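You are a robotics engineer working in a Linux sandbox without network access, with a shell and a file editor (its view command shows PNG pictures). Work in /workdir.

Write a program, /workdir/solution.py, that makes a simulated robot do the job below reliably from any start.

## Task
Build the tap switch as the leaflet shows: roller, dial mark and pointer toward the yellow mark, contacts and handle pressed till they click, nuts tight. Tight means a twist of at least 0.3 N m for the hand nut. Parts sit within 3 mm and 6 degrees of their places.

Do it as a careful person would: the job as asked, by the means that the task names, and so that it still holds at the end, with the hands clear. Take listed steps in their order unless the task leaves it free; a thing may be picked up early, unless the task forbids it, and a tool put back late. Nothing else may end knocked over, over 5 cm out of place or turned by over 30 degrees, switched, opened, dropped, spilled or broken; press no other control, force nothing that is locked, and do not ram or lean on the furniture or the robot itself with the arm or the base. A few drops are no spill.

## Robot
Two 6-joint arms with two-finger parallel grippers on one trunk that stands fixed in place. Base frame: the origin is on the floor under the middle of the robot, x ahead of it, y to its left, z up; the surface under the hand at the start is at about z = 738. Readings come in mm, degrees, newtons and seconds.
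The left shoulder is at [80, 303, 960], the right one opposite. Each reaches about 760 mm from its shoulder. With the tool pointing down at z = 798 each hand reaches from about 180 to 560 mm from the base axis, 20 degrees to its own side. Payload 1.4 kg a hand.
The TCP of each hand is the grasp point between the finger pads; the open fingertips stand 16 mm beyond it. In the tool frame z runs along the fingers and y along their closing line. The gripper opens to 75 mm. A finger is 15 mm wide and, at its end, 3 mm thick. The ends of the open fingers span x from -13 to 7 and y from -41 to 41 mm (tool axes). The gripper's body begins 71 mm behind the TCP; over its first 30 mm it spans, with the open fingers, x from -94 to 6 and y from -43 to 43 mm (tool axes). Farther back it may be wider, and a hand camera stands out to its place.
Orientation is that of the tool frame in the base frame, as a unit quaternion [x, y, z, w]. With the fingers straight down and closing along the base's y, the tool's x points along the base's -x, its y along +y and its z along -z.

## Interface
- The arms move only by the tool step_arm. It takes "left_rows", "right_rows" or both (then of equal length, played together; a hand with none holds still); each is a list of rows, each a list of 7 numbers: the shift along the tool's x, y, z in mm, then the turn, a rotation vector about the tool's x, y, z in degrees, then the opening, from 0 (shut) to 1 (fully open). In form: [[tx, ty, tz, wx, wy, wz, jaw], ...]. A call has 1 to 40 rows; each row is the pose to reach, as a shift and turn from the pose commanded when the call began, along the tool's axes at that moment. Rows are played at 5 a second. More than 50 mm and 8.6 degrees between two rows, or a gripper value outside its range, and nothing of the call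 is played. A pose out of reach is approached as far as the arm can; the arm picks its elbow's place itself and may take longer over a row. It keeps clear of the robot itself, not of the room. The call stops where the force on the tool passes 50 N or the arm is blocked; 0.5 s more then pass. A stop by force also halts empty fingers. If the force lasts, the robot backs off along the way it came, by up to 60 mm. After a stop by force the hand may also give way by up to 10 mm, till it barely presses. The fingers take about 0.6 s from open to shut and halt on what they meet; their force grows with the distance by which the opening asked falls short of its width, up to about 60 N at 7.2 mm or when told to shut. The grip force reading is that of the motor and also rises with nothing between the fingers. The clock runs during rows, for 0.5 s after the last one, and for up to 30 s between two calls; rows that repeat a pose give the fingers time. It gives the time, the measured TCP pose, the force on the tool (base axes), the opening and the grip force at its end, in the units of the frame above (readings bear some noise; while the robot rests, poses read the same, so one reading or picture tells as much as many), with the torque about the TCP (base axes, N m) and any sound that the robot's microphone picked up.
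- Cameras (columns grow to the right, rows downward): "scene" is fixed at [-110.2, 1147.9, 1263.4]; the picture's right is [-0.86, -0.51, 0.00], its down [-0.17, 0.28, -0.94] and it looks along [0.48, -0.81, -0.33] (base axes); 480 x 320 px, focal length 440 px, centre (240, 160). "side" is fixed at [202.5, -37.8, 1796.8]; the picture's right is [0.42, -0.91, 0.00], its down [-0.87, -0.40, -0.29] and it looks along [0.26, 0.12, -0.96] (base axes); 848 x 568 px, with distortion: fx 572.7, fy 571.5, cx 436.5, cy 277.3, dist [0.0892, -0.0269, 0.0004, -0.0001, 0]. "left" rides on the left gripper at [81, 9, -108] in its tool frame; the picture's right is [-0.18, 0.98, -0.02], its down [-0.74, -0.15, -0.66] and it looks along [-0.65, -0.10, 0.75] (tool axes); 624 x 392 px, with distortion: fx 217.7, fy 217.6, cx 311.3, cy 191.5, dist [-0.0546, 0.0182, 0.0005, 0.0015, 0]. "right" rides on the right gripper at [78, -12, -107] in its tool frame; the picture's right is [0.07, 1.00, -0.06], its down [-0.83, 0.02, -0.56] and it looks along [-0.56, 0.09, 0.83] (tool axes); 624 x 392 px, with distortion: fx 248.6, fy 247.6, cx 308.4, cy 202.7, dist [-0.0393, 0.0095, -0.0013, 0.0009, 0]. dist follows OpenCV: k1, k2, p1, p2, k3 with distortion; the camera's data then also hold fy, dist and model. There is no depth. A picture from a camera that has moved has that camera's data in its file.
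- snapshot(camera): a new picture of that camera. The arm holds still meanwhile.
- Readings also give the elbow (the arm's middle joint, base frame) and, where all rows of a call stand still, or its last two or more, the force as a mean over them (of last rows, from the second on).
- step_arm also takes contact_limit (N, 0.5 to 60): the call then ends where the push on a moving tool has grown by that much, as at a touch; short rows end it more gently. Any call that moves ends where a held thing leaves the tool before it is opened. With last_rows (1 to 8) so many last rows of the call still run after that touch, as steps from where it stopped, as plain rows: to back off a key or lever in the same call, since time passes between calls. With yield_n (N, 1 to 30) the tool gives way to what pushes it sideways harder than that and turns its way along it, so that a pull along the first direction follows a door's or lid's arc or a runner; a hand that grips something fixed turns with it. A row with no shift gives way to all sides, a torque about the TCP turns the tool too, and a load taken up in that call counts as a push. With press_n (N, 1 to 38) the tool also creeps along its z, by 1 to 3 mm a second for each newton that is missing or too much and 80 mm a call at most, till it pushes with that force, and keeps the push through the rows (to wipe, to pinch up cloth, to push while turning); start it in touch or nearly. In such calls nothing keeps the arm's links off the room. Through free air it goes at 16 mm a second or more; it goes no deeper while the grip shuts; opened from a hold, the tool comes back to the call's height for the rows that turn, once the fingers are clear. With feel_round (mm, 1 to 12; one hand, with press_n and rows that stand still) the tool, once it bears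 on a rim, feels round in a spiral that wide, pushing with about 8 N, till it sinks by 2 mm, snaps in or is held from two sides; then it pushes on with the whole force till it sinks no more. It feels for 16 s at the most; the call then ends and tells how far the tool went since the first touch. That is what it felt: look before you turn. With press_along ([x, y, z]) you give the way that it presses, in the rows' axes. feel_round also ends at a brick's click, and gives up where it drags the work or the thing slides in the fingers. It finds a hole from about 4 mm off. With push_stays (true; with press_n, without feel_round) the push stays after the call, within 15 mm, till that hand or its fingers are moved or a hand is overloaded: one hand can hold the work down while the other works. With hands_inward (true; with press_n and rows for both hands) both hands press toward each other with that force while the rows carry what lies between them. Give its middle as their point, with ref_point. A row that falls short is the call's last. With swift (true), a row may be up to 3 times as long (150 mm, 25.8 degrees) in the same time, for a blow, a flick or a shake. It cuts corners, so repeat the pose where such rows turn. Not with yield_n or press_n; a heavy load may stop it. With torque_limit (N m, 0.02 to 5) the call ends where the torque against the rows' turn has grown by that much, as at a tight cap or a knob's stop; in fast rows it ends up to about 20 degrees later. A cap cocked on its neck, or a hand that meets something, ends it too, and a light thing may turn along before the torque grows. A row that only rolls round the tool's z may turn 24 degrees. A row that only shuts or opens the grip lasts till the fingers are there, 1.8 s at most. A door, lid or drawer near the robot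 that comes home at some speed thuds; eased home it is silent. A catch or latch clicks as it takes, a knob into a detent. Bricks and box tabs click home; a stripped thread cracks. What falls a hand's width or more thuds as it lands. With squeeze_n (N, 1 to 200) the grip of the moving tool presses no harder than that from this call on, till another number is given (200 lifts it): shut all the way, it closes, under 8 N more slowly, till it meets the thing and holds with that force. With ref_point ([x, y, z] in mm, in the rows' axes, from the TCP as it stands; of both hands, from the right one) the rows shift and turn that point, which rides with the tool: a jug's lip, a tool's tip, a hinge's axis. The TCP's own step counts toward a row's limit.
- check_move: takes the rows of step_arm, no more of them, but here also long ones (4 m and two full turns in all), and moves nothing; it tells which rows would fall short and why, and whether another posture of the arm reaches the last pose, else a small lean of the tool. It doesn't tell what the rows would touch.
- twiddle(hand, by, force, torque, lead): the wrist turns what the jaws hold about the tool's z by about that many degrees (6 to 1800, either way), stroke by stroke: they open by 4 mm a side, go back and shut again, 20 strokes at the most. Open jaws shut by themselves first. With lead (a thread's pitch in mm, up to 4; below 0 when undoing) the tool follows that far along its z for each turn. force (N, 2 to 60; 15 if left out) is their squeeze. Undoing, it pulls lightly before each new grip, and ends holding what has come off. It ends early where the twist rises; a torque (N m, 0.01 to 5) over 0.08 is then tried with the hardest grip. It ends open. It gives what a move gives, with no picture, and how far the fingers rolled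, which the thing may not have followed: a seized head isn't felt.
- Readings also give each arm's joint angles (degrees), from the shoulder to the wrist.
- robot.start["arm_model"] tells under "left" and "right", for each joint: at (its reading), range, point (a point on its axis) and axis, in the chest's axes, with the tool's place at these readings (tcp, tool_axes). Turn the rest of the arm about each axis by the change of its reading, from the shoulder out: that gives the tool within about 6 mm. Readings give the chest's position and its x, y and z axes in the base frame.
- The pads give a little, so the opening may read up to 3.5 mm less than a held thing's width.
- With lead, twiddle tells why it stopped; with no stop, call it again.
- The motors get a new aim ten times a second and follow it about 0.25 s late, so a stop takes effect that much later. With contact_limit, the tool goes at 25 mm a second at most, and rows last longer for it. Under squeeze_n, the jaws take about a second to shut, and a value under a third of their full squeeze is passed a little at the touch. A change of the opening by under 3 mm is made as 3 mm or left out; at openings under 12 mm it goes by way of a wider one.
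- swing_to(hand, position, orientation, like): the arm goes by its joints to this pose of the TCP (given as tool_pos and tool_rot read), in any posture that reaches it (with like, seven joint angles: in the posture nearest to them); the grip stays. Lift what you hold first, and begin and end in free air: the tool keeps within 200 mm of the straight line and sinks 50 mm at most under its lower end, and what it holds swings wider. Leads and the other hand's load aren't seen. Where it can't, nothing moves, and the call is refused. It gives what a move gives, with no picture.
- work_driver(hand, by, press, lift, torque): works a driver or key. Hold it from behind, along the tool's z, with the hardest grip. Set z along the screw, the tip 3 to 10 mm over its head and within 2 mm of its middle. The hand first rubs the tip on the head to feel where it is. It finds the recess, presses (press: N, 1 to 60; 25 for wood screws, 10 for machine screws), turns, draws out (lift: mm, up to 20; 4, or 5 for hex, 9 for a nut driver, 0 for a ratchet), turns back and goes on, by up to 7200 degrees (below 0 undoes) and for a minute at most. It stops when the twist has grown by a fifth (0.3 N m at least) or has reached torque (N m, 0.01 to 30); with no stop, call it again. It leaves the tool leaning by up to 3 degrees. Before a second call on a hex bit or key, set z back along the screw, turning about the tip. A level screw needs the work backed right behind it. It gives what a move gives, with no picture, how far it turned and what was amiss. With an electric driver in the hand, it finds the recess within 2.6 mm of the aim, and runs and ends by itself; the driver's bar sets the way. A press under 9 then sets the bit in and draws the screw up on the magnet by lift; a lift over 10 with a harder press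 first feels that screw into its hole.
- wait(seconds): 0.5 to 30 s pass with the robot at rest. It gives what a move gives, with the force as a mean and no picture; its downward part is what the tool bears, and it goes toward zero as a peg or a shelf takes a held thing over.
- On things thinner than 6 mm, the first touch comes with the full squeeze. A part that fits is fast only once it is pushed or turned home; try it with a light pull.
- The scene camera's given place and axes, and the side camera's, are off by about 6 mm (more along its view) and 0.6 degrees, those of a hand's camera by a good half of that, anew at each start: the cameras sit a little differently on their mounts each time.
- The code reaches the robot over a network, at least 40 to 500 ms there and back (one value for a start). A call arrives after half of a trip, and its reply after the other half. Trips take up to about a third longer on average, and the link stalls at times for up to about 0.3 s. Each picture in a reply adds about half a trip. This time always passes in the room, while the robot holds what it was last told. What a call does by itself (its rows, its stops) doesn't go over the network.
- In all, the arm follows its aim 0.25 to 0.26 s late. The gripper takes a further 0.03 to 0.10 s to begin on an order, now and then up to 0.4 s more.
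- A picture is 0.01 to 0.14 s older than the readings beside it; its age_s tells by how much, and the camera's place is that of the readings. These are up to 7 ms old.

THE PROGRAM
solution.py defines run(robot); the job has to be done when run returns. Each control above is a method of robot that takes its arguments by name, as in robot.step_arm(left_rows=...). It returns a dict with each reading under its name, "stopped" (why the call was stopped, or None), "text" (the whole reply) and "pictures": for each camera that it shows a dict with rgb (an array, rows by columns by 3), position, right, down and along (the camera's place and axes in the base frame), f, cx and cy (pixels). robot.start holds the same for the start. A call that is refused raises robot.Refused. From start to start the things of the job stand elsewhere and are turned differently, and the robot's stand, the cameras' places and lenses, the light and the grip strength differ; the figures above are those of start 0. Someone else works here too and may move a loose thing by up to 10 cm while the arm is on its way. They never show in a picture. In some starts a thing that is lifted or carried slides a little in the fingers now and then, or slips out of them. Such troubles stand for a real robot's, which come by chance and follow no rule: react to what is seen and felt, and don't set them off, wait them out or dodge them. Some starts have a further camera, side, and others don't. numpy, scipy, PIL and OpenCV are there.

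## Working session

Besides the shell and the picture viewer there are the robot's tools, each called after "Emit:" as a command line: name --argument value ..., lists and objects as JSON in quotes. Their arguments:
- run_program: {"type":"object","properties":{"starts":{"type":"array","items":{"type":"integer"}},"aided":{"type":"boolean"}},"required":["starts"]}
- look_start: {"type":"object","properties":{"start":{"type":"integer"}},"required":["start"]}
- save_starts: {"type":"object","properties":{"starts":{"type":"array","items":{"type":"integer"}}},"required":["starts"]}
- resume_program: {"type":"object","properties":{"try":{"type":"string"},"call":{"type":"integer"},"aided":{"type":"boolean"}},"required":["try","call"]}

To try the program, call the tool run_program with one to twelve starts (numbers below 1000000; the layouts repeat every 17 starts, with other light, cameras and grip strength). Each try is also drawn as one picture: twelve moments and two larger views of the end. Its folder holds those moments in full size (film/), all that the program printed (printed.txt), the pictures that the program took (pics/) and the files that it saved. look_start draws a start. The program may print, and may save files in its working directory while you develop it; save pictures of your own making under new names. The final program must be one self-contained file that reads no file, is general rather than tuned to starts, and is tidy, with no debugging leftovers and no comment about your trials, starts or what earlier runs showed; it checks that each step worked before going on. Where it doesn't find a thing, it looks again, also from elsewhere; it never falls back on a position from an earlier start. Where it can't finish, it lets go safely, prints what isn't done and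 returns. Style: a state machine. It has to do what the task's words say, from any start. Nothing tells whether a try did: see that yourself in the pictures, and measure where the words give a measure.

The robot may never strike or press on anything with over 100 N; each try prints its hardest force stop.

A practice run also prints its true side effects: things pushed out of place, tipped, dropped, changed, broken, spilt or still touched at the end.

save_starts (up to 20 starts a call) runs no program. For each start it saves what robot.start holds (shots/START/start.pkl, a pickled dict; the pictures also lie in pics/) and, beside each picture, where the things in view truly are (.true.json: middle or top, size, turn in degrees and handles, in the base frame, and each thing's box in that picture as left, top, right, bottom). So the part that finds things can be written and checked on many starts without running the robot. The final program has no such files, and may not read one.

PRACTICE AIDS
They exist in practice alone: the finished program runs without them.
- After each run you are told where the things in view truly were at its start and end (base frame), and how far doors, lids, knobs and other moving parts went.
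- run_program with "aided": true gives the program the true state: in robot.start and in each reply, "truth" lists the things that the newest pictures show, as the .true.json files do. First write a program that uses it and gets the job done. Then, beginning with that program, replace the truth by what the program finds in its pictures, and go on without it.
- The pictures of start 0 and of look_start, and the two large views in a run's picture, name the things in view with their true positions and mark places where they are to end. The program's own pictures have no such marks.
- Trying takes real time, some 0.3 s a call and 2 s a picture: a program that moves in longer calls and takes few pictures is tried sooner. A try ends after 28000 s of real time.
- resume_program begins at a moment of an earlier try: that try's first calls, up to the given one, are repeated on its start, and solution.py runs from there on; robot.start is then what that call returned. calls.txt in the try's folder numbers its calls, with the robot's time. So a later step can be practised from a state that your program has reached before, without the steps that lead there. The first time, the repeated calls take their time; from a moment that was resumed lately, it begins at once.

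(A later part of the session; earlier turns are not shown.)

```bash
cd /workdir && wc -l src/* && cat build.sh && cat src/i_plan.py
```

```text
   94 src/a_geometry.py
  119 src/b_shapes.py
   46 src/c_kinematics.py
  192 src/d_view.py
  200 src/e_arm.py
  120 src/f_parts.py
   83 src/g_scene.py
  230 src/h_bench.py
  295 src/i_plan.py
  508 src/j_job.py
 1887 total
#!/bin/bash
# build.sh [extra python lines...]  |  build.sh final
cd /workdir
if [ "$1" = final ]; then cat src/*.py | grep -v '^ *note(' > solution.py
else cat src/*.py dev/wrap.py > solution.py; for l in "$@"; do echo "$l" >> solution.py; done; fi
python3 -c "compile(open('solution.py').read(),'s','exec')" && wc -l solution.py


# ---------------------------------------------------------------- planning

PLAY = 7.0  # room between an open finger and the part
WORK_PLACE = np.array([325.0, 0.0])  # where both hands reach all over the base from straight above


@dataclass
class Move:
    """A hand takes hold of a part and brings it along a way of poses."""
    cost: float
    arm: Arm = None
    part: Part = None
    grasp: np.ndarray = None  # the tool's pose in the part's frame
    width: float = 0.0
    way: list = ()
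    seat: np.ndarray = None  # the pose on the base where the way ends, if it does
    sweep: float = 0.0  # how far the hand can roll from its grasp
    hold: "Move" = None  # how the other hand meanwhile holds the base down

    @property
    def tool(self):
        return self.way[0] @ self.grasp

    def follow(self, displacement):
        self.way[0] = displacement @ self.way[0]


@dataclass
class Nudge:
    """Shut fingers, led through the tool poses, pull a part over the table to about the outcome."""
    cost: float
    arm: Arm
    part: Part
    tools: np.ndarray
    outcome: np.ndarray

    @property
    def tool(self):
        return self.tools[0]

    def follow(self, displacement):
        self.tools = drawn_in(self.arm, displacement @ self.tools)


def cheapest(moves):
    return min(moves, key=lambda move: move.cost, default=Move(np.inf))


def effort(arm, tools, openings, relief, step=8, margins=(3, 9)):
    """How awkward each pose of the tool is: infinite if it is out of reach or would touch something."""
    costs = np.full(tools.shape[:-2], np.inf)
    downward = tools[..., 2, 2] < -0.5
    tools, openings = tools[downward], np.broadcast_to(np.round(openings), downward.shape)[downward]
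    leeway = np.minimum(arm.solve(tools)[1], arm.solve(shift(z=25) @ tools)[1] + 2)
    prices = np.where(leeway > 2, 1 / np.maximum(leeway, 2) + 0.5 * (1 + tools[:, 2, 2]), np.inf)
    mishaps = sum((length(tools[:, :3, 3] - T[:3, 3]) < 15) & (abs(tools - T)[:, :3, :3].max((1, 2)) < 0.3)
                  for T in arm.mishaps)
    prices += np.where(mishaps < 3, 1.5 * mishaps, np.inf)
    for opening in np.unique(openings):
        chosen = np.flatnonzero((openings == opening) & np.isfinite(prices))
        for some in np.array_split(chosen, 1 + len(chosen) // 150):
            points = apply(tools[some], arm.cloud(opening, step))
            prices[some] += np.select([~relief.clear(points, margin) for margin in margins], [np.inf, 0.5])
    costs[downward] = prices
    return costs


def push_effort(arm, tools):
    """A hard push is commanded far beyond the tool's pose. It is awkward if that comes too near the trunk."""
    aims = chain(arm.mount, pushing(arm.mount, arm.solve(tools)[0], -PUSHES[-1] * Z))[-1]
    return np.maximum(TRUNK[:, 0].max() - apply(aims, arm.cloud(20, 30))[..., 0].min(-1), 0) / 50


def eased(tools, most):
    """Tool poses with the gripper's heel raised off the table; the held part leans by that angle, up to the most."""
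    excess = np.clip(np.degrees(np.arcsin(np.clip(tools[..., 2, 0], -1, 1))) - 36, 0, most)
    return tools @ shift(*PINCH) @ rot("y", -excess) @ shift(*-PINCH)


def drawn_in(arm, tools):
    """Once the arm may stretch fully, tool poses that are a little too far are drawn in till it reaches them."""
    tools, inward = tools.copy(), unit((arm.mount - tools)[..., :3, 3] * (1, 1, 0))
    for _ in range(15 * (arm.elbow_limit == ELBOW_LIMITS[-1])):
        tools[..., :3, 3] += 2 * inward * (arm.solve(tools)[1] < 2.5)[..., None]
    return tools


class Router:
    """Finds the cheapest chain of moves that fits a part of one kind, setting it down in between where need be.

    A hold is an arm with one of the kind's grasps. For each hold, `onward` is the cost of all that follows."""

    def __init__(self, bench, arms, kind, base_pose, reserved=()):
        self.bench, self.arms, self.kind, self.base_pose, self.reserved = bench, arms, kind, base_pose, reserved
        taken = [part.seat[:3, 3] for part in bench.fitted(kind)]
        seats = np.vstack([kind.twins(s) for s in kind.seats if all(length(s[:3, 3] - t) > 10 for t in taken)])
        relief = Relief(bench.table, []) if reserved else bench.relief()
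        costs = self.holds(base_pose @ seats, relief) + np.tile(kind.drawbacks, len(arms))
        costs = np.maximum(costs, self.holds(shift(z=kind.entry) @ base_pose @ seats, relief))
        costs[:, np.tile(kind.grasps[:, 2, 2] > -0.99, len(arms))] = np.inf  # parts are fitted from straight above
        for arm, own in zip(arms, np.hsplit(costs, len(arms))) if kind.clicks else ():
            own[own < np.inf] += push_effort(arm, (base_pose @ seats[:, None] @ kind.grasps)[own < np.inf])
        self.onward, self.seats = costs.min(0), list(seats[costs.argmin(0)])
        self.goals = base_pose @ seats[costs.argmin(0)]

    def holds(self, poses, relief, lean=0, **options):
        """The cost of each hold at each pose of a part."""
        tools = eased(poses[:, None] @ self.kind.grasps, lean)
        tools[abs(tools[..., 2, 1]) > 0.27] = np.eye(4)  # the jaws have to close about level
        return np.hstack([effort(arm, tools, self.kind.widths + 2 * PLAY, relief, **options) for arm in self.arms])

    def spots(self, relief):
        """The roomiest spot in each field of the table."""
        fields = np.mgrid[260:590:10, -450:450:10].reshape(2, 3, 11, 6, 15).transpose(1, 3, 2, 4, 0).reshape(18, -1, 2)
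        room = np.minimum(relief.room(fields), 130) - 0.05 * length(fields - fields.mean(1, keepdims=True))
        return fields[np.arange(18), room.argmax(1)][room.max(1) > 45]

    def add_stopovers(self):
        """Also considers setting the part down on the way. While room is reserved, it has to be set down."""
        kind, relief = self.kind, self.bench.relief(extra=self.reserved)
        stops, putting, taking = [], [], []
        for (x, y), rest in itertools.product(self.spots(relief), kind.rests[:2] if kind.is_round else [UPRIGHT]):
            poses = shift(x, y, self.bench.table) @ rot("z", TURNS) @ shift(*-point(rest, kind.shape.middle)[:2]) @ rest
            crowding = np.select([~relief.clear(apply(poses, kind.skin), margin) for margin in (24, 44)], [np.inf, 0.3])
            put, take = (self.holds(poses, relief, lean, step=20, margins=(12, 24)) for lean in (9, 0))
            take = take + np.tile(kind.drawbacks, len(self.arms))
            stops.append(poses)
            putting.append(put + crowding[:, None] + length((x, y) - WORK_PLACE) / 2000)
            taking.append(take if len(kind.twins(rest)) == 1 else np.broadcast_to(take.min(0), take.shape))
        if stops:
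            stops, putting, taking = np.vstack(stops), np.vstack(putting), np.vstack(taking)
            onward = self.onward
            for _ in range(4):
                detours = 1 + putting + (taking + onward).min(1, keepdims=True)
                onward = np.minimum(self.onward, detours.min(0))
            for hold in np.flatnonzero((onward < self.onward) | bool(self.reserved)):
                stop = detours[:, hold].argmin()
                self.onward[hold], self.goals[hold], self.seats[hold] = detours[stop, hold], stops[stop], None

    def first_move(self, part):
        kind, poses = self.kind, self.kind.twins(part.pose)
        costs = self.holds(poses, self.bench.relief([part])) + np.tile(kind.drawbacks, len(self.arms)) + self.onward
        costs += length(self.goals[:, :3, 3] - part.pose[:3, 3]) / 2000
        costs -= np.hstack([(poses[:, None] @ kind.grasps)[..., :3, 0] @ arm.pose[:3, 0] / 20 for arm in self.arms])
        twin, hold = np.unravel_index(costs.argmin(), costs.shape)
        arm, grasp = divmod(hold, len(kind.grasps))
        return Move(costs[twin, hold], self.arms[arm], part, kind.grasps[grasp], kind.widths[grasp],
                    [poses[twin], self.goals[hold]], self.seats[hold])

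    def nudge(self, part):
        """A pull with shut fingers that leaves a part better placed: nearer, freer or, for the plate, turned."""
        kind, T, table, moves = self.kind, part.pose, self.bench.table, []
        relief = lane = self.bench.relief([part])
        pulls = [(kind.shape.middle, shift(*step) @ T) for r in (40, 75) for step in circle(r, 0, n=12)]
        if kind is self.bench.kinds.plate:
            lane = Relief(table, self.bench.things([part]))
            pulls = [(70 * end * X, T @ shift(-14 * end) @ rot("z", turn) @ shift(14 * end))
                     for end in (-1, 1) for turn in (-60, -40, 40, 60)]
        for hook, after in pulls:
            on_table = after[0, 3] > min(T[0, 3], 280) and abs(after[1, 3]) < max(abs(T[1, 3]), 420)
            if not (on_table and lane.clear(apply(between(T, after, 4), kind.skin), 2).all()):
                continue
            start, pull = point(T, hook), point(after, hook) - point(T, hook)
            skin = apply(T, kind.skin) - start
            rim = -(skin @ unit(pull))[abs(np.cross(skin, unit(pull))[:, 2]) < 9].min()
            start[2] = max(start[2] + skin[:, 2].min(), table + 0.7 * min(np.ptp(skin[:, 2]), 24))
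            afterward = min((self.holds(kind.twins(after), relief) + self.onward).min(), 8)
            for arm, behind in itertools.product(self.arms, (18, 10, 2, -6)):
                track = np.linspace(start - unit(pull) * (rim + behind), start + pull - unit(pull) * (rim + 4), 4)
                turns = rot("y", -np.r_[10:40:10, 41.5:60:3][:, None]) @ DOWN @ rot("z", [-90, 0, 90]) @ shift(*-PINCH)
                wanted = (shift(*track.T) @ rot("z", heading(track - arm.mount[:3, 3])))[:, None, None] @ turns
                tools = drawn_in(arm, wanted)
                costs = effort(arm, tools, 0, relief, 12) + length((tools - wanted)[..., :3, 3]) / 3
                costs += np.maximum(-tools[..., :3, 0] @ unit(pull), 0)  # the fingers' slanted edge pushes outward
                roll = costs.min(1).max(0).argmin()
                cost = costs.min(1).max(0)[roll] + afterward - behind / 10 + length(track[-1] - arm.mount[:3, 3]) / 100
                moves.append(Nudge(cost, arm, part, tools[range(4), costs[:, :, roll].argmin(1), roll], after))
        return cheapest(moves)


def plan_press(bench, arms, part):
    """The best way to put shut fingers on top of a fitted part."""
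    T, moves = bench.base.pose @ part.seat, []
    grasps = shift(z=part.kind.shape.corners[:, 2].max() + FINGERTIP) @ DOWN @ rot("z", TURNS)
    for arm in arms:
        costs = effort(arm, shift(z=Relief.HEADROOM) @ T @ grasps, 0, bench.relief([part]))
        costs += push_effort(arm, T @ grasps)
        moves.append(Move(costs.min(), arm, part, grasps[costs.argmin()], 0, [T]))
    return cheapest(moves)


def plan_hold(bench, arm, nut):
    """The best way to hold the base down with shut fingers, clear of the other arm and the nut that it turns."""
    T = bench.base.pose
    spots = bench.calibration.scale * flat([(-72 * np.sign(nut.seat[0, 3]), y) for y in (-45, 45)], 0)
    leans = rot("z", TURNS[:, None, None]) @ rot("y", [[15], [25], [35]]) @ DOWN @ rot("z", TURNS[::3])
    grasps = (shift(*spots.T)[:, None, None, None] @ leans @ shift(z=-FINGERTIP)).reshape(-1, 4, 4)
    costs = effort(arm, shift(z=Relief.HEADROOM) @ T @ grasps, 0, bench.relief())
    grasps, costs, cloud = grasps[np.isfinite(costs)], costs[np.isfinite(costs)], arm.cloud(0, 30)
    hands = apply(inverse(arm.mount) @ T @ grasps, [*cloud[cloud[:, 2] < -50], (-44, 0, -200)])
    lane = apply(inverse(arm.mount), np.linspace((T @ nut.seat)[:3, 3], arm.partner.mount[:3, 3], 9))
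    lane = np.vstack(apply(rot("z", -arm.side * np.array([0, 12, 24])), lane))  # also while the hand swings in
    room = np.min([length((share * hands - p)[..., :2]).min(1) for share in (0.6, 0.8, 1) for p in lane], 0)
    return cheapest(Move(cost + 200 / gap, arm, bench.base, grasp, 0, [T])
                    for cost, gap, grasp in zip(costs, room, grasps) if gap > 115)


def plan_twist(bench, arms, nut):
    """The hand and the grasp with which a nut can be turned in long strokes."""
    T, width, moves = bench.base.pose @ nut.seat, nut.kind.widths[0], []
    grasps = shift(z=12) @ DOWN @ shift(*-PINCH) @ rot("z", np.arange(0, 720, 5))
    for rank, arm in enumerate(arms):
        hold = plan_hold(bench, arm.partner, nut) if nut.tries < 3 else Move(np.inf)
        costs = effort(arm, T @ grasps, width + 2 * PLAY, Relief(bench.table, []))
        for first, after in np.flatnonzero(np.diff(np.pad(costs < np.inf, 1))).reshape(-1, 2):
            sweep = 5 * (after - 1 - first)
            if sweep >= 20:
                cost = 100 / sweep + 0.1 * rank + min(hold.cost, 3) + np.floor(costs[first])
                moves.append(Move(cost, arm, nut, grasps[first], width, [T], sweep=sweep, hold=hold))
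    return cheapest(moves)


def trailing(T, hook, track):
    """The poses of the base while a stud is led along a track: it swivels about a point near the other stud."""
    arm = -1.9 * hook * (1, 1, 0)
    tail, poses = point(T, hook + arm), []
    for p in track:
        tail = p + unit(tail - p) * length(arm)
        poses.append(shift(*p) @ rot("z", heading(tail - p) - heading(arm)) @ shift(*-hook))
    return np.array(poses)


def plan_tow(bench, arms):
    """The best way to tow the base to the work place by a stud, and the parts that lie in it."""
    base, kind, plans = bench.base, bench.kinds.base, []
    half = kind.shape.corners.max(0)[:2]

    def in_the_way(points, way, margin):
        distances = length(np.maximum(abs(apply(inverse(way), points)[..., :2]) - half, 0)).min(1)
        margins = np.linspace(min(distances[0] - 2, margin), 2 * margin, len(way))
        return (distances < np.clip(margins, 1, 1.5 * margin)).any()

    for side, bow in itertools.product((-1, 1), (0, -60, 60, -120, 120)):
        chosen = (side * kind.grasps[:, 0, 3] > 0) & (kind.grasps[:, 2, 2] < -0.6) & (kind.grasps[:, 2, 0] < 0.1)
        grasps = kind.grasps[chosen]
        hook = point(grasps[0], PINCH)
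        start = point(base.pose, hook)
        end, t = np.r_[WORK_PLACE, start[2]], np.linspace(0, 1, 23)[:, None]
        for _ in range(8):
            track = start + t * (end - start) + 2 * t * (1 - t) * bow * np.cross(Z, unit(end - start))
            way = trailing(base.pose, hook, track)
            miss = WORK_PLACE - way[-1, :2, 3]
            end[:2] += miss
        blocking = [part for part in bench.loose if in_the_way(apply(part.pose, part.kind.skin), way, 20)]
        cost = (abs(bow) + length(end - start)) / 300 + length(miss)
        cost += sum(part.kind.shape.radius / 20 for part in blocking)
        if not any(in_the_way(apply(T, shape.skin(10)), way, 14) for shape, T in bench.fixtures):
            rest = Shape([solid for solid in kind.shape.solids if length((solid.middle - hook)[:2]) > 5])
            reliefs = [Relief(bench.table, [(rest, T), *bench.riders(T)]) for T in way[::11]]
            pulls = unit(np.gradient(point(way, hook), axis=0))[::11]
            clutter = bench.relief([base, *blocking, *bench.fitted()])
            for arm in arms:  # a pull along the pads may draw the stud out from between them
                costs = [effort(arm, T @ grasps, 30, relief, 16) + ((T @ grasps)[:, :3, 0] @ pull) ** 2
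                         for T, relief, pull in zip(way[::11], reliefs, pulls)]
                grazes = ~clutter.clear(apply(way[::2, None] @ grasps, arm.cloud(30, 20)), 14).all(0)
                costs = np.maximum.accumulate(costs) + kind.drawbacks[chosen] + 3 * grazes
                for stage, price in (2, 0), (1, 3):  # the grasp serves all the way, or else half of it
                    move = Move(cost + price + costs[stage].min(), arm, base, grasps[costs[stage].argmin()], 8)
                    move.way = way if stage == 2 and length(end - start) < 200 else way[:12]
                    plans.append((move, way, blocking))
    return min(plans, key=lambda plan: plan[0].cost, default=(Move(np.inf), [], []))


def plan_part(bench, arms, parts, base_pose, reserved=()):
    """The best move for one of those parts whose turn comes first."""
    parts = bench.first_due(parts)
    router = Router(bench, arms, parts[0].kind, base_pose, reserved)
    move = cheapest(map(router.first_move, parts))
    if reserved or move.cost > 1.2:
        router.add_stopovers()
        move = cheapest(map(router.first_move, parts))
    return move if move.cost < np.inf else cheapest(map(router.nudge, parts))


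def plan_next(bench, arms):
    """The base has to come to the work place, over a cleared way; then the parts follow in the leaflet's order."""
    if length(bench.base.pose[:2, 3] - WORK_PLACE) > 30 and not bench.fitted(bench.kinds.spacer):
        tow, way, blocking = plan_tow(bench, arms)
        if tow.cost < np.inf:
            reserved = [(bench.kinds.base.shape, T) for T in way[::2]]
            move = plan_part(bench, arms, blocking, way[-1], reserved) if blocking else tow
            return move if move.cost < np.inf else tow
    return plan_part(bench, arms, bench.loose, bench.base.pose)
```

```bash
cd /workdir && cat src/j_job.py | head -520
```

```text
# ---------------------------------------------------------------- the job

class State(Enum):
    SURVEY = auto()
    FIND_BASE = auto()
    PLAN = auto()
    INSPECT = auto()
    SEARCH = auto()
    TOW = auto()
    APPROACH = auto()
    NUDGE = auto()
    PICK_UP = auto()
    SET_DOWN = auto()
    INSERT = auto()
    PRESS = auto()
    VERIFY = auto()
    PRESS_AGAIN = auto()
    TIGHTEN = auto()
    RECOVER = auto()
    FINISH = auto()


# x, distance from the middle line, z and forward tilt of the hand for the pictures that cover the table
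LOOKOUTS = ((300, 380, 1000, 0), (430, 380, 1000, 15), (555, 360, 975, 25), (500, 120, 975, 25), (430, 130, 1000, 15),
            (300, 130, 1000, 0))


class Job:
    """A state machine: each state has a method of its name, which returns the next state."""

    def __init__(self, robot):
        self.robot = robot
        self.arms = [Arm(robot, hand) for hand in HANDS]
        self.arms[1].partner, self.arms[0].partner = self.arms
        self.bench = Bench(self.arms)
        self.arm = self.move = self.held = None
        self.leads = []  # places where a missing part may be
        self.random = np.random.default_rng(0)
        self.patience = 120  # plans that may still be made

    def run(self, state=State.SURVEY):
        while state:
            note("STATE", state.name, job=self)
            try:
                state = getattr(self, state.name.lower())()
            except (Setback, self.robot.Refused, ValueError) as setback:
                note(traceback.format_exc()) if isinstance(setback, ValueError) else 0
                print(f"{state.name}: {setback}")
                self.patience -= 3
                state = None if state is State.FINISH else State.RECOVER if self.patience > -20 else State.FINISH

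    # ---- helpers

    def park(self, arm):
        arm.travel(shift(250, 480 * arm.side, 960) @ rot("z", 45 * arm.side) @ DOWN, self.bench.relief())

    def call_up(self, arm):
        if self.arm not in (arm, None):
            self.park(self.arm)
        self.arm = arm
        return arm

    def look_from(self, arm, T):
        self.call_up(arm).jaw = FULL_OPENING
        arm.travel(T, self.bench.relief())
        return arm.look(self.bench.table)

    def look_over(self, arm):
        turn = rot("z", self.random.uniform(-25, 25) if self.bench.base else 0)
        return [self.look_from(arm, shift(x, y * arm.side, z) @ rot("y", -tilt) @ DOWN @ turn)
                for x, y, z, tilt in LOOKOUTS]

    def look_at(self, arm, place, count, nearest=False):
        """Views of a place from postures that differ as much as they can, or else just enough."""
        stand_off = [shift(*-arm.eye[:3, 3] - distance * np.array([-0.27, 0, 0.96])) for distance in (260, 320)]
        tools = np.array([shift(*place) @ rot("z", turn) @ rot("y", tilt) @ rot("x", lean) @ DOWN @ back
                          for turn in TURNS for tilt in (-30, -15, 0, 15, 30) for lean in (-20, 0, 20)
                          for back in stand_off])
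        (joints, leeway), (x, y, z) = arm.solve(tools), tools[:, :3, 3].T
        fine = (leeway > 8) & (z > self.bench.table + 145) & (y * arm.side > -200) & (x > 280) & (x < 560)
        fine[fine] = self.bench.relief().gap(apply(tools[fine], arm.cloud(FULL_OPENING, 30)), 20) > 20
        tools, joints = tools[fine], joints[fine]
        novelty = self.random.uniform(0.8, 1, len(tools)) * (70 if nearest else 200)
        for _ in range(min(count, len(tools))):
            best = np.argmax(novelty - 0.2 * abs(joints - arm.joints).max(1))
            yield self.look_from(arm, tools[best])
            novelty = np.minimum(novelty, length((joints - joints[best]) * (1, 1, 1, 2, 2, 0.7)))

    def both_arms(self):
        return self.arm, self.arm.partner

    def forget(self, part):
        if part in self.bench.parts:
            self.leads = [point(part.pose, part.kind.shape.middle)]
            self.bench.parts.remove(part)

    def sight_held(self, view, held, doubt, slide):
        """Looks for the part between the fingers, at about a pose in the tool's frame."""
        arm, view = self.arm, copy.copy(view)
        view.free, axes = np.ones_like(view.free), np.kron(np.eye(2), arm.pose[:3, :3])
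        fingers = [(gripper(round(arm.width)), arm.pose)]
        return fit(view, self.move.part.kind.shape, arm.pose @ held, axes @ doubt @ axes.T, fingers, slide)

    def carry(self, T):
        """Takes the held part to a pose, and sees how it now sits in the fingers."""
        arm, part = self.arm, self.move.part
        arm.travel(T @ inverse(self.held), self.bench.relief([part]), apply(self.held, part.kind.skin))
        view = arm.look(self.bench.table)
        kept = self.sight_held(view, self.held, spread(2, 0.5, 1.5, 0.5, 2, 1), 8)
        slid = self.sight_held(view, self.held, spread(6, 4, 6, 1, 12, 4), 20)
        found = slid if slid.score > kept.score + 0.2 else kept
        note("in hand", kept.score * 100, slid.score * 100, found.share * 100, difference(inverse(arm.pose) @ found.pose, self.held), arm.width, view=view, items=[(part.kind.shape, found.pose)])
        if found.score > 0.2:
            self.held = inverse(arm.pose) @ found.pose
        elif found.share > 0.1 and len(self.move.way) > 1:
            raise Setback(f"the {part.kind.name} doesn't sit right in the fingers")
        part.pose = arm.pose @ self.held
        return view

    def sight_seat(self, view, seat):
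        found = self.bench.sight_base(view)
        note("base", found.score * 100, found.share * 100, difference(found.pose, self.bench.base.pose), view=view, items=[(self.bench.kinds.base.shape, found.pose)])
        if found.score < self.bench.SURE:
            self.bench.base_moved = True
            raise Setback("the base is not where it was")
        return found.pose @ seat

    def touch(self, home, height):
        """Brings the tool over a pose, just clear of a height, and lowers it. Tells how far above the pose it stays."""
        arm, above = self.arm, shift(z=height + 3) @ home
        arm.follow([shift(z=max(above[2, 3] - arm.pose[2, 3], 0)) @ arm.pose, above, above])
        arm.settle(above, (0.8, 0.8, 2), 3)
        return arm.lower(home)

    def screw_down(self, start, roll):
        """Runs a nut down in long strokes, and in small steps where it resists. Gives the twist that it has taken."""
        arm, move, turned, wary, twists = self.arm, self.move, 0, 0, [0]

        def roll_by(degrees, **options):
            tools = start @ rot("z", roll + np.linspace(0, degrees, int(abs(degrees) / 8) + 2)[1:])
            return arm.follow([*tools, tools[-1]], **options)

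        while turned < 3600 and len(twists) < 12 and max(twists) < 2 * TIGHT:
            if roll > move.sweep - 4:
                back = roll // LOBE * LOBE or roll  # whole lobes, so that the shutting fingers don't turn the nut
                arm.grip(move.width + 2 * PLAY)
                roll_by(-back)
                roll -= back
            if arm.jaw:
                arm.grip(0, squeeze_n=200)
            if abs(arm.width - move.width) > 5:
                raise Setback("the fingers missed the hand nut")
            stroke = 4 if wary else move.sweep - roll
            stopped = roll_by(stroke, torque_limit=1.0 if wary else 0.4)["stopped"]
            if stopped:
                self.bear_down()
                stroke = wrap(heading((inverse(start) @ arm.pose)[:2, 0]) - roll - stroke / 2) + stroke / 2
            roll, turned, resists = roll + stroke, turned + max(stroke, 4), arm.twist > TIGHT / 2
            note("stroke", wary, roll, turned, arm.width, arm.twist * 100, difference(arm.pose, start @ rot("z", roll)), arm.strain[5], bool(stopped), arm.heard)
            wary = 2 if stopped or resists else max(wary - 1, 0)
            twists = twists + [arm.twist] * resists if wary else [0]
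        return max(twists)

    def bear_down(self):
        if self.move.hold.arm:
            self.move.hold.arm.follow([self.move.hold.tool] * 4, np.outer([3, 7, 11, 12], -Z))

    @contextlib.contextmanager
    def base_held(self):
        """Meanwhile the other hand holds the base down, if there is room for it."""
        hold, arm = self.move.hold, self.move.hold.arm
        note("hold", hold.cost, hold.arm and hold.tool[:3, 2:].T.ravel())
        if arm is None:
            yield
            return
        try:
            arm.jaw = 0
            arm.travel(shift(z=25) @ hold.tool, self.bench.relief())
            arm.line(hold.tool, 40)
            self.bear_down()
            note("holding", difference(arm.pose, hold.tool))
            yield
        finally:
            note("held", difference(arm.pose, hold.tool))
            arm.line(shift(z=20) @ arm.pose, 40)
            self.park(arm)

    def let_go(self, rise):
        if abs(self.arm.strain).max() > 1.2:
            self.arm.follow([self.arm.pose])
        self.arm.grip(self.move.width + 2 * PLAY)
        self.held = None
        self.arm.line(shift(z=rise) @ self.arm.pose)

    def release(self, rise):
        """Lets go of the part and gives a view of it. If it clings to a finger, it is put back and let go anew."""
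        arm, bench, part = self.arm, self.bench, self.move.part
        tool, hanging = arm.pose, shift(y=[-PLAY, PLAY]) @ self.held
        for _ in range(4):
            self.let_go(rise)
            view = arm.look(bench.table)
            found = best_fit(self.sight_held(view, T, spread(2, 2, 2, 4, 4, 4), 8) for T in hanging)
            note("cling", part.kind.name, found.score * 100, found.share * 100, bench.locate(part, [view], 6).score * 100, view=view, items=[(part.kind.shape, found.pose)])
            if found.score < bench.SURE or found.score < bench.locate(part, [view], 6).score + 0.15:
                return view
            arm.line(tool, 40)
            arm.grip(0, squeeze_n=10)
        raise Setback(f"the {part.kind.name} clings to a finger")

    # ---- states

    def survey(self):
        """Finds the base, calibrates the arms on it, and finds the parts."""
        bench, views = self.bench, []
        self.arm = self.arms[1]
        for arm in self.arms:
            for y, z in (300, 900), (220, 930), (380, 880):
                self.call_up(arm).travel(shift(330, y * arm.side, z) @ rot("y", 10) @ DOWN, bench.relief())
                if arm.find_eye(bench.table):
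                    break
            views += self.look_over(arm)
        if not bench.discover_base(views):
            self.patience -= 25
            raise Setback("the base is not to be seen")
        closer = [view for arm in self.both_arms() for view in self.look_at(arm, bench.base.pose[:3, 3], 4)]
        bench.calibrate(views + closer)
        self.leads = bench.discover(views + closer)
        if not bench.fixtures:
            bench.fixtures = [(STAND, part.pose) for part in bench.loose if part.kind is bench.kinds.plate]
        return State.PLAN

    def find_base(self):
        """Calibrates the arms on the base, after it has been moved."""
        bench, place = self.bench, self.bench.base.pose[:3, 3]
        views = [view for arm in self.both_arms() for view in self.look_at(arm, place, 4)]
        if not bench.discover_base(views):
            return State.SURVEY
        bench.calibrate(views)
        self.leads = bench.discover(views)
        return State.PLAN

    def plan(self):
        """Chooses what comes next."""
        bench = self.bench
        self.patience, self.move = self.patience - 1, None
        if self.patience <= 0:
            return State.FINISH
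        if bench.base_moved:
            return State.FIND_BASE
        for part in bench.fitted():
            if not part.fast and part.tries < 3:
                part.tries += 1
                is_nut = part.kind is bench.kinds.nut
                planner, state = (plan_twist, State.TIGHTEN) if is_nut else (plan_press, State.PRESS_AGAIN)
                self.move = planner(bench, self.both_arms(), part)
                return state if self.move.cost < np.inf else State.FINISH
        if not bench.complete:
            return State.SEARCH
        if not bench.loose:
            return State.FINISH
        for elbow_limit in ELBOW_LIMITS:
            for arm in self.arms:
                arm.elbow_limit = elbow_limit
            self.move = plan_next(bench, self.arms)
            if self.move.cost < np.inf:
                return State.TOW if self.move.part is bench.base else State.APPROACH
        return State.INSPECT

    def inspect(self):
        """Has a closer look at the parts that no move was found for: they may lie better than it seemed from afar."""
        bench = self.bench
        self.patience -= 15
        for part in bench.first_due(bench.loose):
            place = point(part.pose, part.kind.shape.middle)
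            arm = min(self.arms, key=lambda arm: length(place - arm.mount[:3, 3]))
            toward = shift(*place) @ rot("z", heading(place - arm.mount[:3, 3]))
            tools = np.array([toward @ shift(-back, 0, up) @ rot("y", -tilt) @ DOWN
                              for back in range(10, 150, 10) for up in (70, 140) for tilt in (0, 20, 35, 45)])
            for T in tools[np.isfinite(effort(arm, tools, FULL_OPENING, bench.relief(), 20, (20, 20)))][:1]:
                found = bench.locate(part, [self.look_from(arm, T)], 12)
                note("inspected", part.kind.name, found.score * 100, found.pose[:3, 3], difference(found.pose, part.pose))
                if found.score > bench.SURE:
                    part.pose = found.pose
                else:
                    self.forget(part)
        return State.PLAN

    def search(self):
        """Looks for missing parts, first where they are suspected, then all over the table."""
        bench = self.bench
        if self.leads:
            x, y, _ = self.leads.pop(0)
            arm = self.arm if y * self.arm.side > -100 else self.arm.partner
            views = []
            for view in self.look_at(arm, (np.clip(x, 300, 580), y, bench.table), 3, nearest=True):
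                views.append(view)
                if len(views) > 1:
                    bench.discover(views)
                if bench.complete:
                    break
        else:
            self.patience -= 10
            self.leads = bench.discover([view for arm in self.both_arms() for view in self.look_over(arm)])
        return State.PLAN

    def tow(self):
        """Tows the base by a stud, pulling as hard as its friction turns out to demand."""
        move, bench = self.move, self.bench
        arm = self.call_up(move.arm)
        arm.jaw = 32
        arm.travel(shift(z=70) @ move.tool, bench.relief())
        tool = self.sight_seat(arm.look(bench.table), move.grasp)
        arm.follow(shift(z=[60, 50, 34, 17, 0, 0]) @ tool)
        arm.settle(tool, 2)
        arm.grip(0, squeeze_n=200)
        if arm.width < 3:
            raise Setback("the fingers missed the stud")
        tools, bench.base_moved = move.way @ move.grasp, True
        pull, ways = 7.0, unit(np.gradient(point(tools, PINCH), axis=0))
        for leg in np.array_split(range(len(tools)), len(tools) // 3):
            arm.follow(tools[leg], pull * ways[leg])
            lag = point(tools[leg[-1]] - arm.pose, PINCH) @ ways[leg[-1]]
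            pull = np.clip(pull + 0.22 * lag, 2, 20)
        note("towed", pull, difference(arm.pose, tools[-1]), arm.width, move.way[-1][:2, 3], heading(move.way[-1][:2, 0]))
        bench.base.pose = shift(*(point(arm.pose, PINCH) - point(tools[-1], PINCH))[:2]) @ move.way[-1]
        self.let_go(60)
        return State.FIND_BASE

    def approach(self):
        """Hovers over the part and sees whether it is still there."""
        move, bench = self.move, self.bench
        arm, part = self.call_up(move.arm), move.part
        arm.jaw = min(FULL_OPENING, 2 * part.kind.shape.radius + 20)
        arm.travel(shift(z=60) @ move.tool, bench.relief())
        view = arm.look(bench.table)
        found = bench.locate(part, [view], 8, enough=bench.LIKELY)
        note(arm.hand, part.kind.name, type(move).__name__, move.cost, found.score * 100, found.share * 100, found.pose[:3, 3], difference(found.pose, part.pose), view=view, items=[(part.kind.shape, found.pose)])
        if found.score < (bench.LIKELY if part.kind is bench.kinds.spacer else bench.SURE - 0.05):
            self.forget(part)
            return State.SEARCH
        off, planned = difference(found.pose, part.pose), move.tool
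        move.follow(found.pose @ inverse(part.pose) if len(part.kind.twins(part.pose)) == 1 else shift(*off[:3]))
        move.follow(shift(z=0.6 * max(found.rise, 0)))
        part.pose = found.pose
        if length(off[:3]) > 12 + 5 * part.surprises or arm.solve(move.tool)[1] < -2:
            arm.mishaps.append(planned)
            part.surprises += 1
            return State.PLAN
        part.surprises = 0
        return State.NUDGE if isinstance(move, Nudge) else State.PICK_UP

    def nudge(self):
        arm, tools = self.arm, self.move.tools
        arm.jaw = 0
        above = shift(z=35) @ tools[0]
        arm.follow([above, above, *(T for A, B in zip([above, *tools], tools) for T in between(A, B, 5)), tools[-1]])
        arm.line(shift(z=40) @ tools[-1])
        self.move.part.pose = self.move.outcome
        self.forget(self.move.part)
        return State.SEARCH

    def pick_up(self):
        arm, move = self.arm, self.move
        arm.jaw = min(FULL_OPENING, move.width + 2 * PLAY)
        arm.follow(shift(z=[50, 40, 28, 16, 6, 0, 0]) @ move.tool)
        note("down", difference(arm.pose, move.tool))
        arm.settle(move.tool, (2.5, 2.5, 2), 2)
        arm.grip(0, squeeze_n=35)
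        note("gripped", arm.width, move.width, difference(arm.pose, move.tool))
        if abs(arm.width - move.width) > 5:
            raise Setback(f"the fingers missed the {move.part.kind.name}")
        slip = difference(inverse(arm.pose) @ move.tool, np.eye(4)) * (1, 0, 1, 0, 1, 0)  # the pads set the rest right
        self.held = nudged(np.eye(4), slip) @ inverse(move.grasp)
        return State.SET_DOWN if move.seat is None else State.INSERT

    def set_down(self):
        arm, part, goal = self.arm, self.move.part, self.move.way[-1]
        above = shift(z=30) @ eased(goal @ inverse(self.held), 16)
        self.carry(above @ self.held)
        tool = eased(goal @ inverse(self.held), 16)
        arm.follow(shift(z=[18, 8, 3, 0, -2, -2]) @ tool)
        note("set", difference(arm.pose, tool), goal[:3, 3], difference(arm.pose @ self.held, goal))
        part.pose = shift(*difference(arm.pose, tool)[:2]) @ goal
        self.release(35)
        return State.PLAN

    def insert(self):
        """Puts the part on its pin, feeling round about for it if it doesn't slide on at once."""
        arm, bench, kind, seat = self.arm, self.bench, self.move.part.kind, self.move.seat
        arm.heard = ""
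        view = self.carry(shift(z=kind.entry + 12) @ bench.base.pose @ seat)
        place = self.sight_seat(view, seat)
        if kind is bench.kinds.nut:  # it sinks so little that the stud's height has to be felt first
            sight = unit(view.pose[:3, 3] - place[:3, 3])
            error = self.touch(place @ inverse(self.held) @ shift(y=5), kind.entry + 2) - kind.entry
            note("probed", error)
            place = shift(*np.clip(error, -4, 4) * sight / sight[2]) @ place
        height, sunk = kind.entry, kind.short + min(5, (kind.entry - kind.short) / 2)
        for attempt in range(3 if kind is bench.kinds.contact else 9):
            x, y, _ = point(rot("z", 137.5 * attempt), 1.3 * attempt ** 0.5 * X)
            turn = self.random.normal() * 40 / kind.shape.radius * (attempt > 1 and not kind.is_round)
            home = place @ shift(x, y) @ rot("z", turn) @ inverse(self.held)
            height = self.touch(home, height)
            note("tried", attempt, difference(arm.pose, place @ inverse(self.held)))
            if height > sunk:
                arm.rub(shift(z=height) @ home, 5)
                height = arm.lower(shift(*difference(arm.pose, home)[:2]) @ home)
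                note("rubbed", attempt, difference(arm.pose, place @ inverse(self.held)))
            if height < sunk and length(difference(arm.pose @ self.held, place)[:2]) < 6:
                return State.PRESS if kind.clicks else State.VERIFY
            height = max(height, kind.entry - 2)
        raise Setback(f"the {kind.name} doesn't go on")

    def press(self):
        """Presses the held part harder and harder till it clicks."""
        self.arm.grip(0, squeeze_n=200)
        self.move.part.fast = self.arm.press_home()
        return State.VERIFY

    def verify(self):
        """Lets go and, unless the part has clicked, sees whether it sits in its place."""
        arm, bench, part = self.arm, self.bench, self.move.part
        part.pose = bench.base.pose @ self.move.seat
        if part.fast:
            part.seat = self.move.seat
            self.let_go(45)
            return State.PLAN
        views = itertools.chain([self.release(45)], self.look_at(arm, part.pose[:3, 3], 2))
        part.seat = self.move.seat
        if any(bench.shows_seated(part, view) for view in views):
            part.fast = not part.kind.short
        else:
            print(f"The {part.kind.name} is not in its place.")
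            self.forget(part)
        return State.PLAN

    def press_again(self):
        """Presses a part home with shut fingers on its top."""
        bench, move = self.bench, self.move
        arm = self.call_up(move.arm)
        arm.jaw = 0
        arm.travel(shift(z=35) @ move.tool, bench.relief())
        tool = self.sight_seat(arm.look(bench.table), move.part.seat) @ move.grasp
        arm.line(shift(z=5) @ tool, 50)
        arm.settle(shift(z=5) @ tool, (0.8, 0.8, 2))
        arm.heard = ""
        arm.lower(tool)
        move.part.fast = arm.press_home()
        arm.line(shift(z=35) @ tool)
        return State.PLAN

    def tighten(self):
        bench, move = self.bench, self.move
        arm, roll = self.call_up(move.arm), move.sweep % LOBE
        arm.jaw = move.width + 2 * PLAY
        arm.travel(shift(z=35) @ move.tool @ rot("z", roll), bench.relief())
        start = self.sight_seat(arm.look(bench.table), move.part.seat) @ move.grasp
        arm.line(start @ rot("z", roll), 50)
        with self.base_held():
            move.part.fast = self.screw_down(start, roll) > TIGHT
            self.let_go(30)
        self.sight_seat(arm.look(bench.table), move.part.seat)
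        return State.PLAN

    def recover(self):
        """Puts back what the hand still holds, or else has the part looked for."""
        arm, move = self.arm, self.move
        if not self.bench.base:
            return State.SURVEY if self.patience > 0 else State.FINISH
        arm.relax()
        if move and move.arm:
            move.arm.mishaps.append(move.tool if self.held is None else move.way[-1] @ move.grasp)
        if self.held is not None:
            arm.grip(0)
            if arm.width > 4 and self.patience > -10:
                clear = shift(z=move.part.kind.entry + 10) @ arm.pose
                arm.line(clear, 40)
                if move.seat is not None and arm.pose[2, 3] < clear[2, 3] - 12:  # it is fast on its pin
                    return State.VERIFY
                move.way = move.way[:1]
                return State.SET_DOWN
            if arm.width > 4:  # it can't be taken back, so it is lowered onto whatever is below
                gap = self.bench.relief([move.part]).gap(apply(arm.pose @ self.held, move.part.kind.skin), 2)
                arm.line(shift(z=-max(gap, 0)) @ arm.pose, 40)
            move.part.pose, self.held = arm.pose @ self.held, None
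        arm.grip(max(arm.width + 2 * PLAY, arm.jaw))
        if move and move.part and move.part.seat is None:
            self.forget(move.part)
        self.move = None
        arm.line(shift(z=np.clip(self.bench.table + 170 - arm.pose[2, 3], 0, 45)) @ arm.pose)
        return State.PLAN

    def finish(self):
        for kind in self.bench.kinds.order:
            fitted = self.bench.fitted(kind)
            if len(fitted) < len(kind.seats):
                print(f"Not done: {len(kind.seats) - len(fitted)} x {kind.name} not fitted.")
            if not all(part.fast for part in fitted):
                print(f"Not done: a {kind.name} is in its place, but not fast.")
        for arm in self.both_arms():
            arm.jaw = FULL_OPENING
            self.park(arm)


def run(robot):
    Job(robot).run()
```

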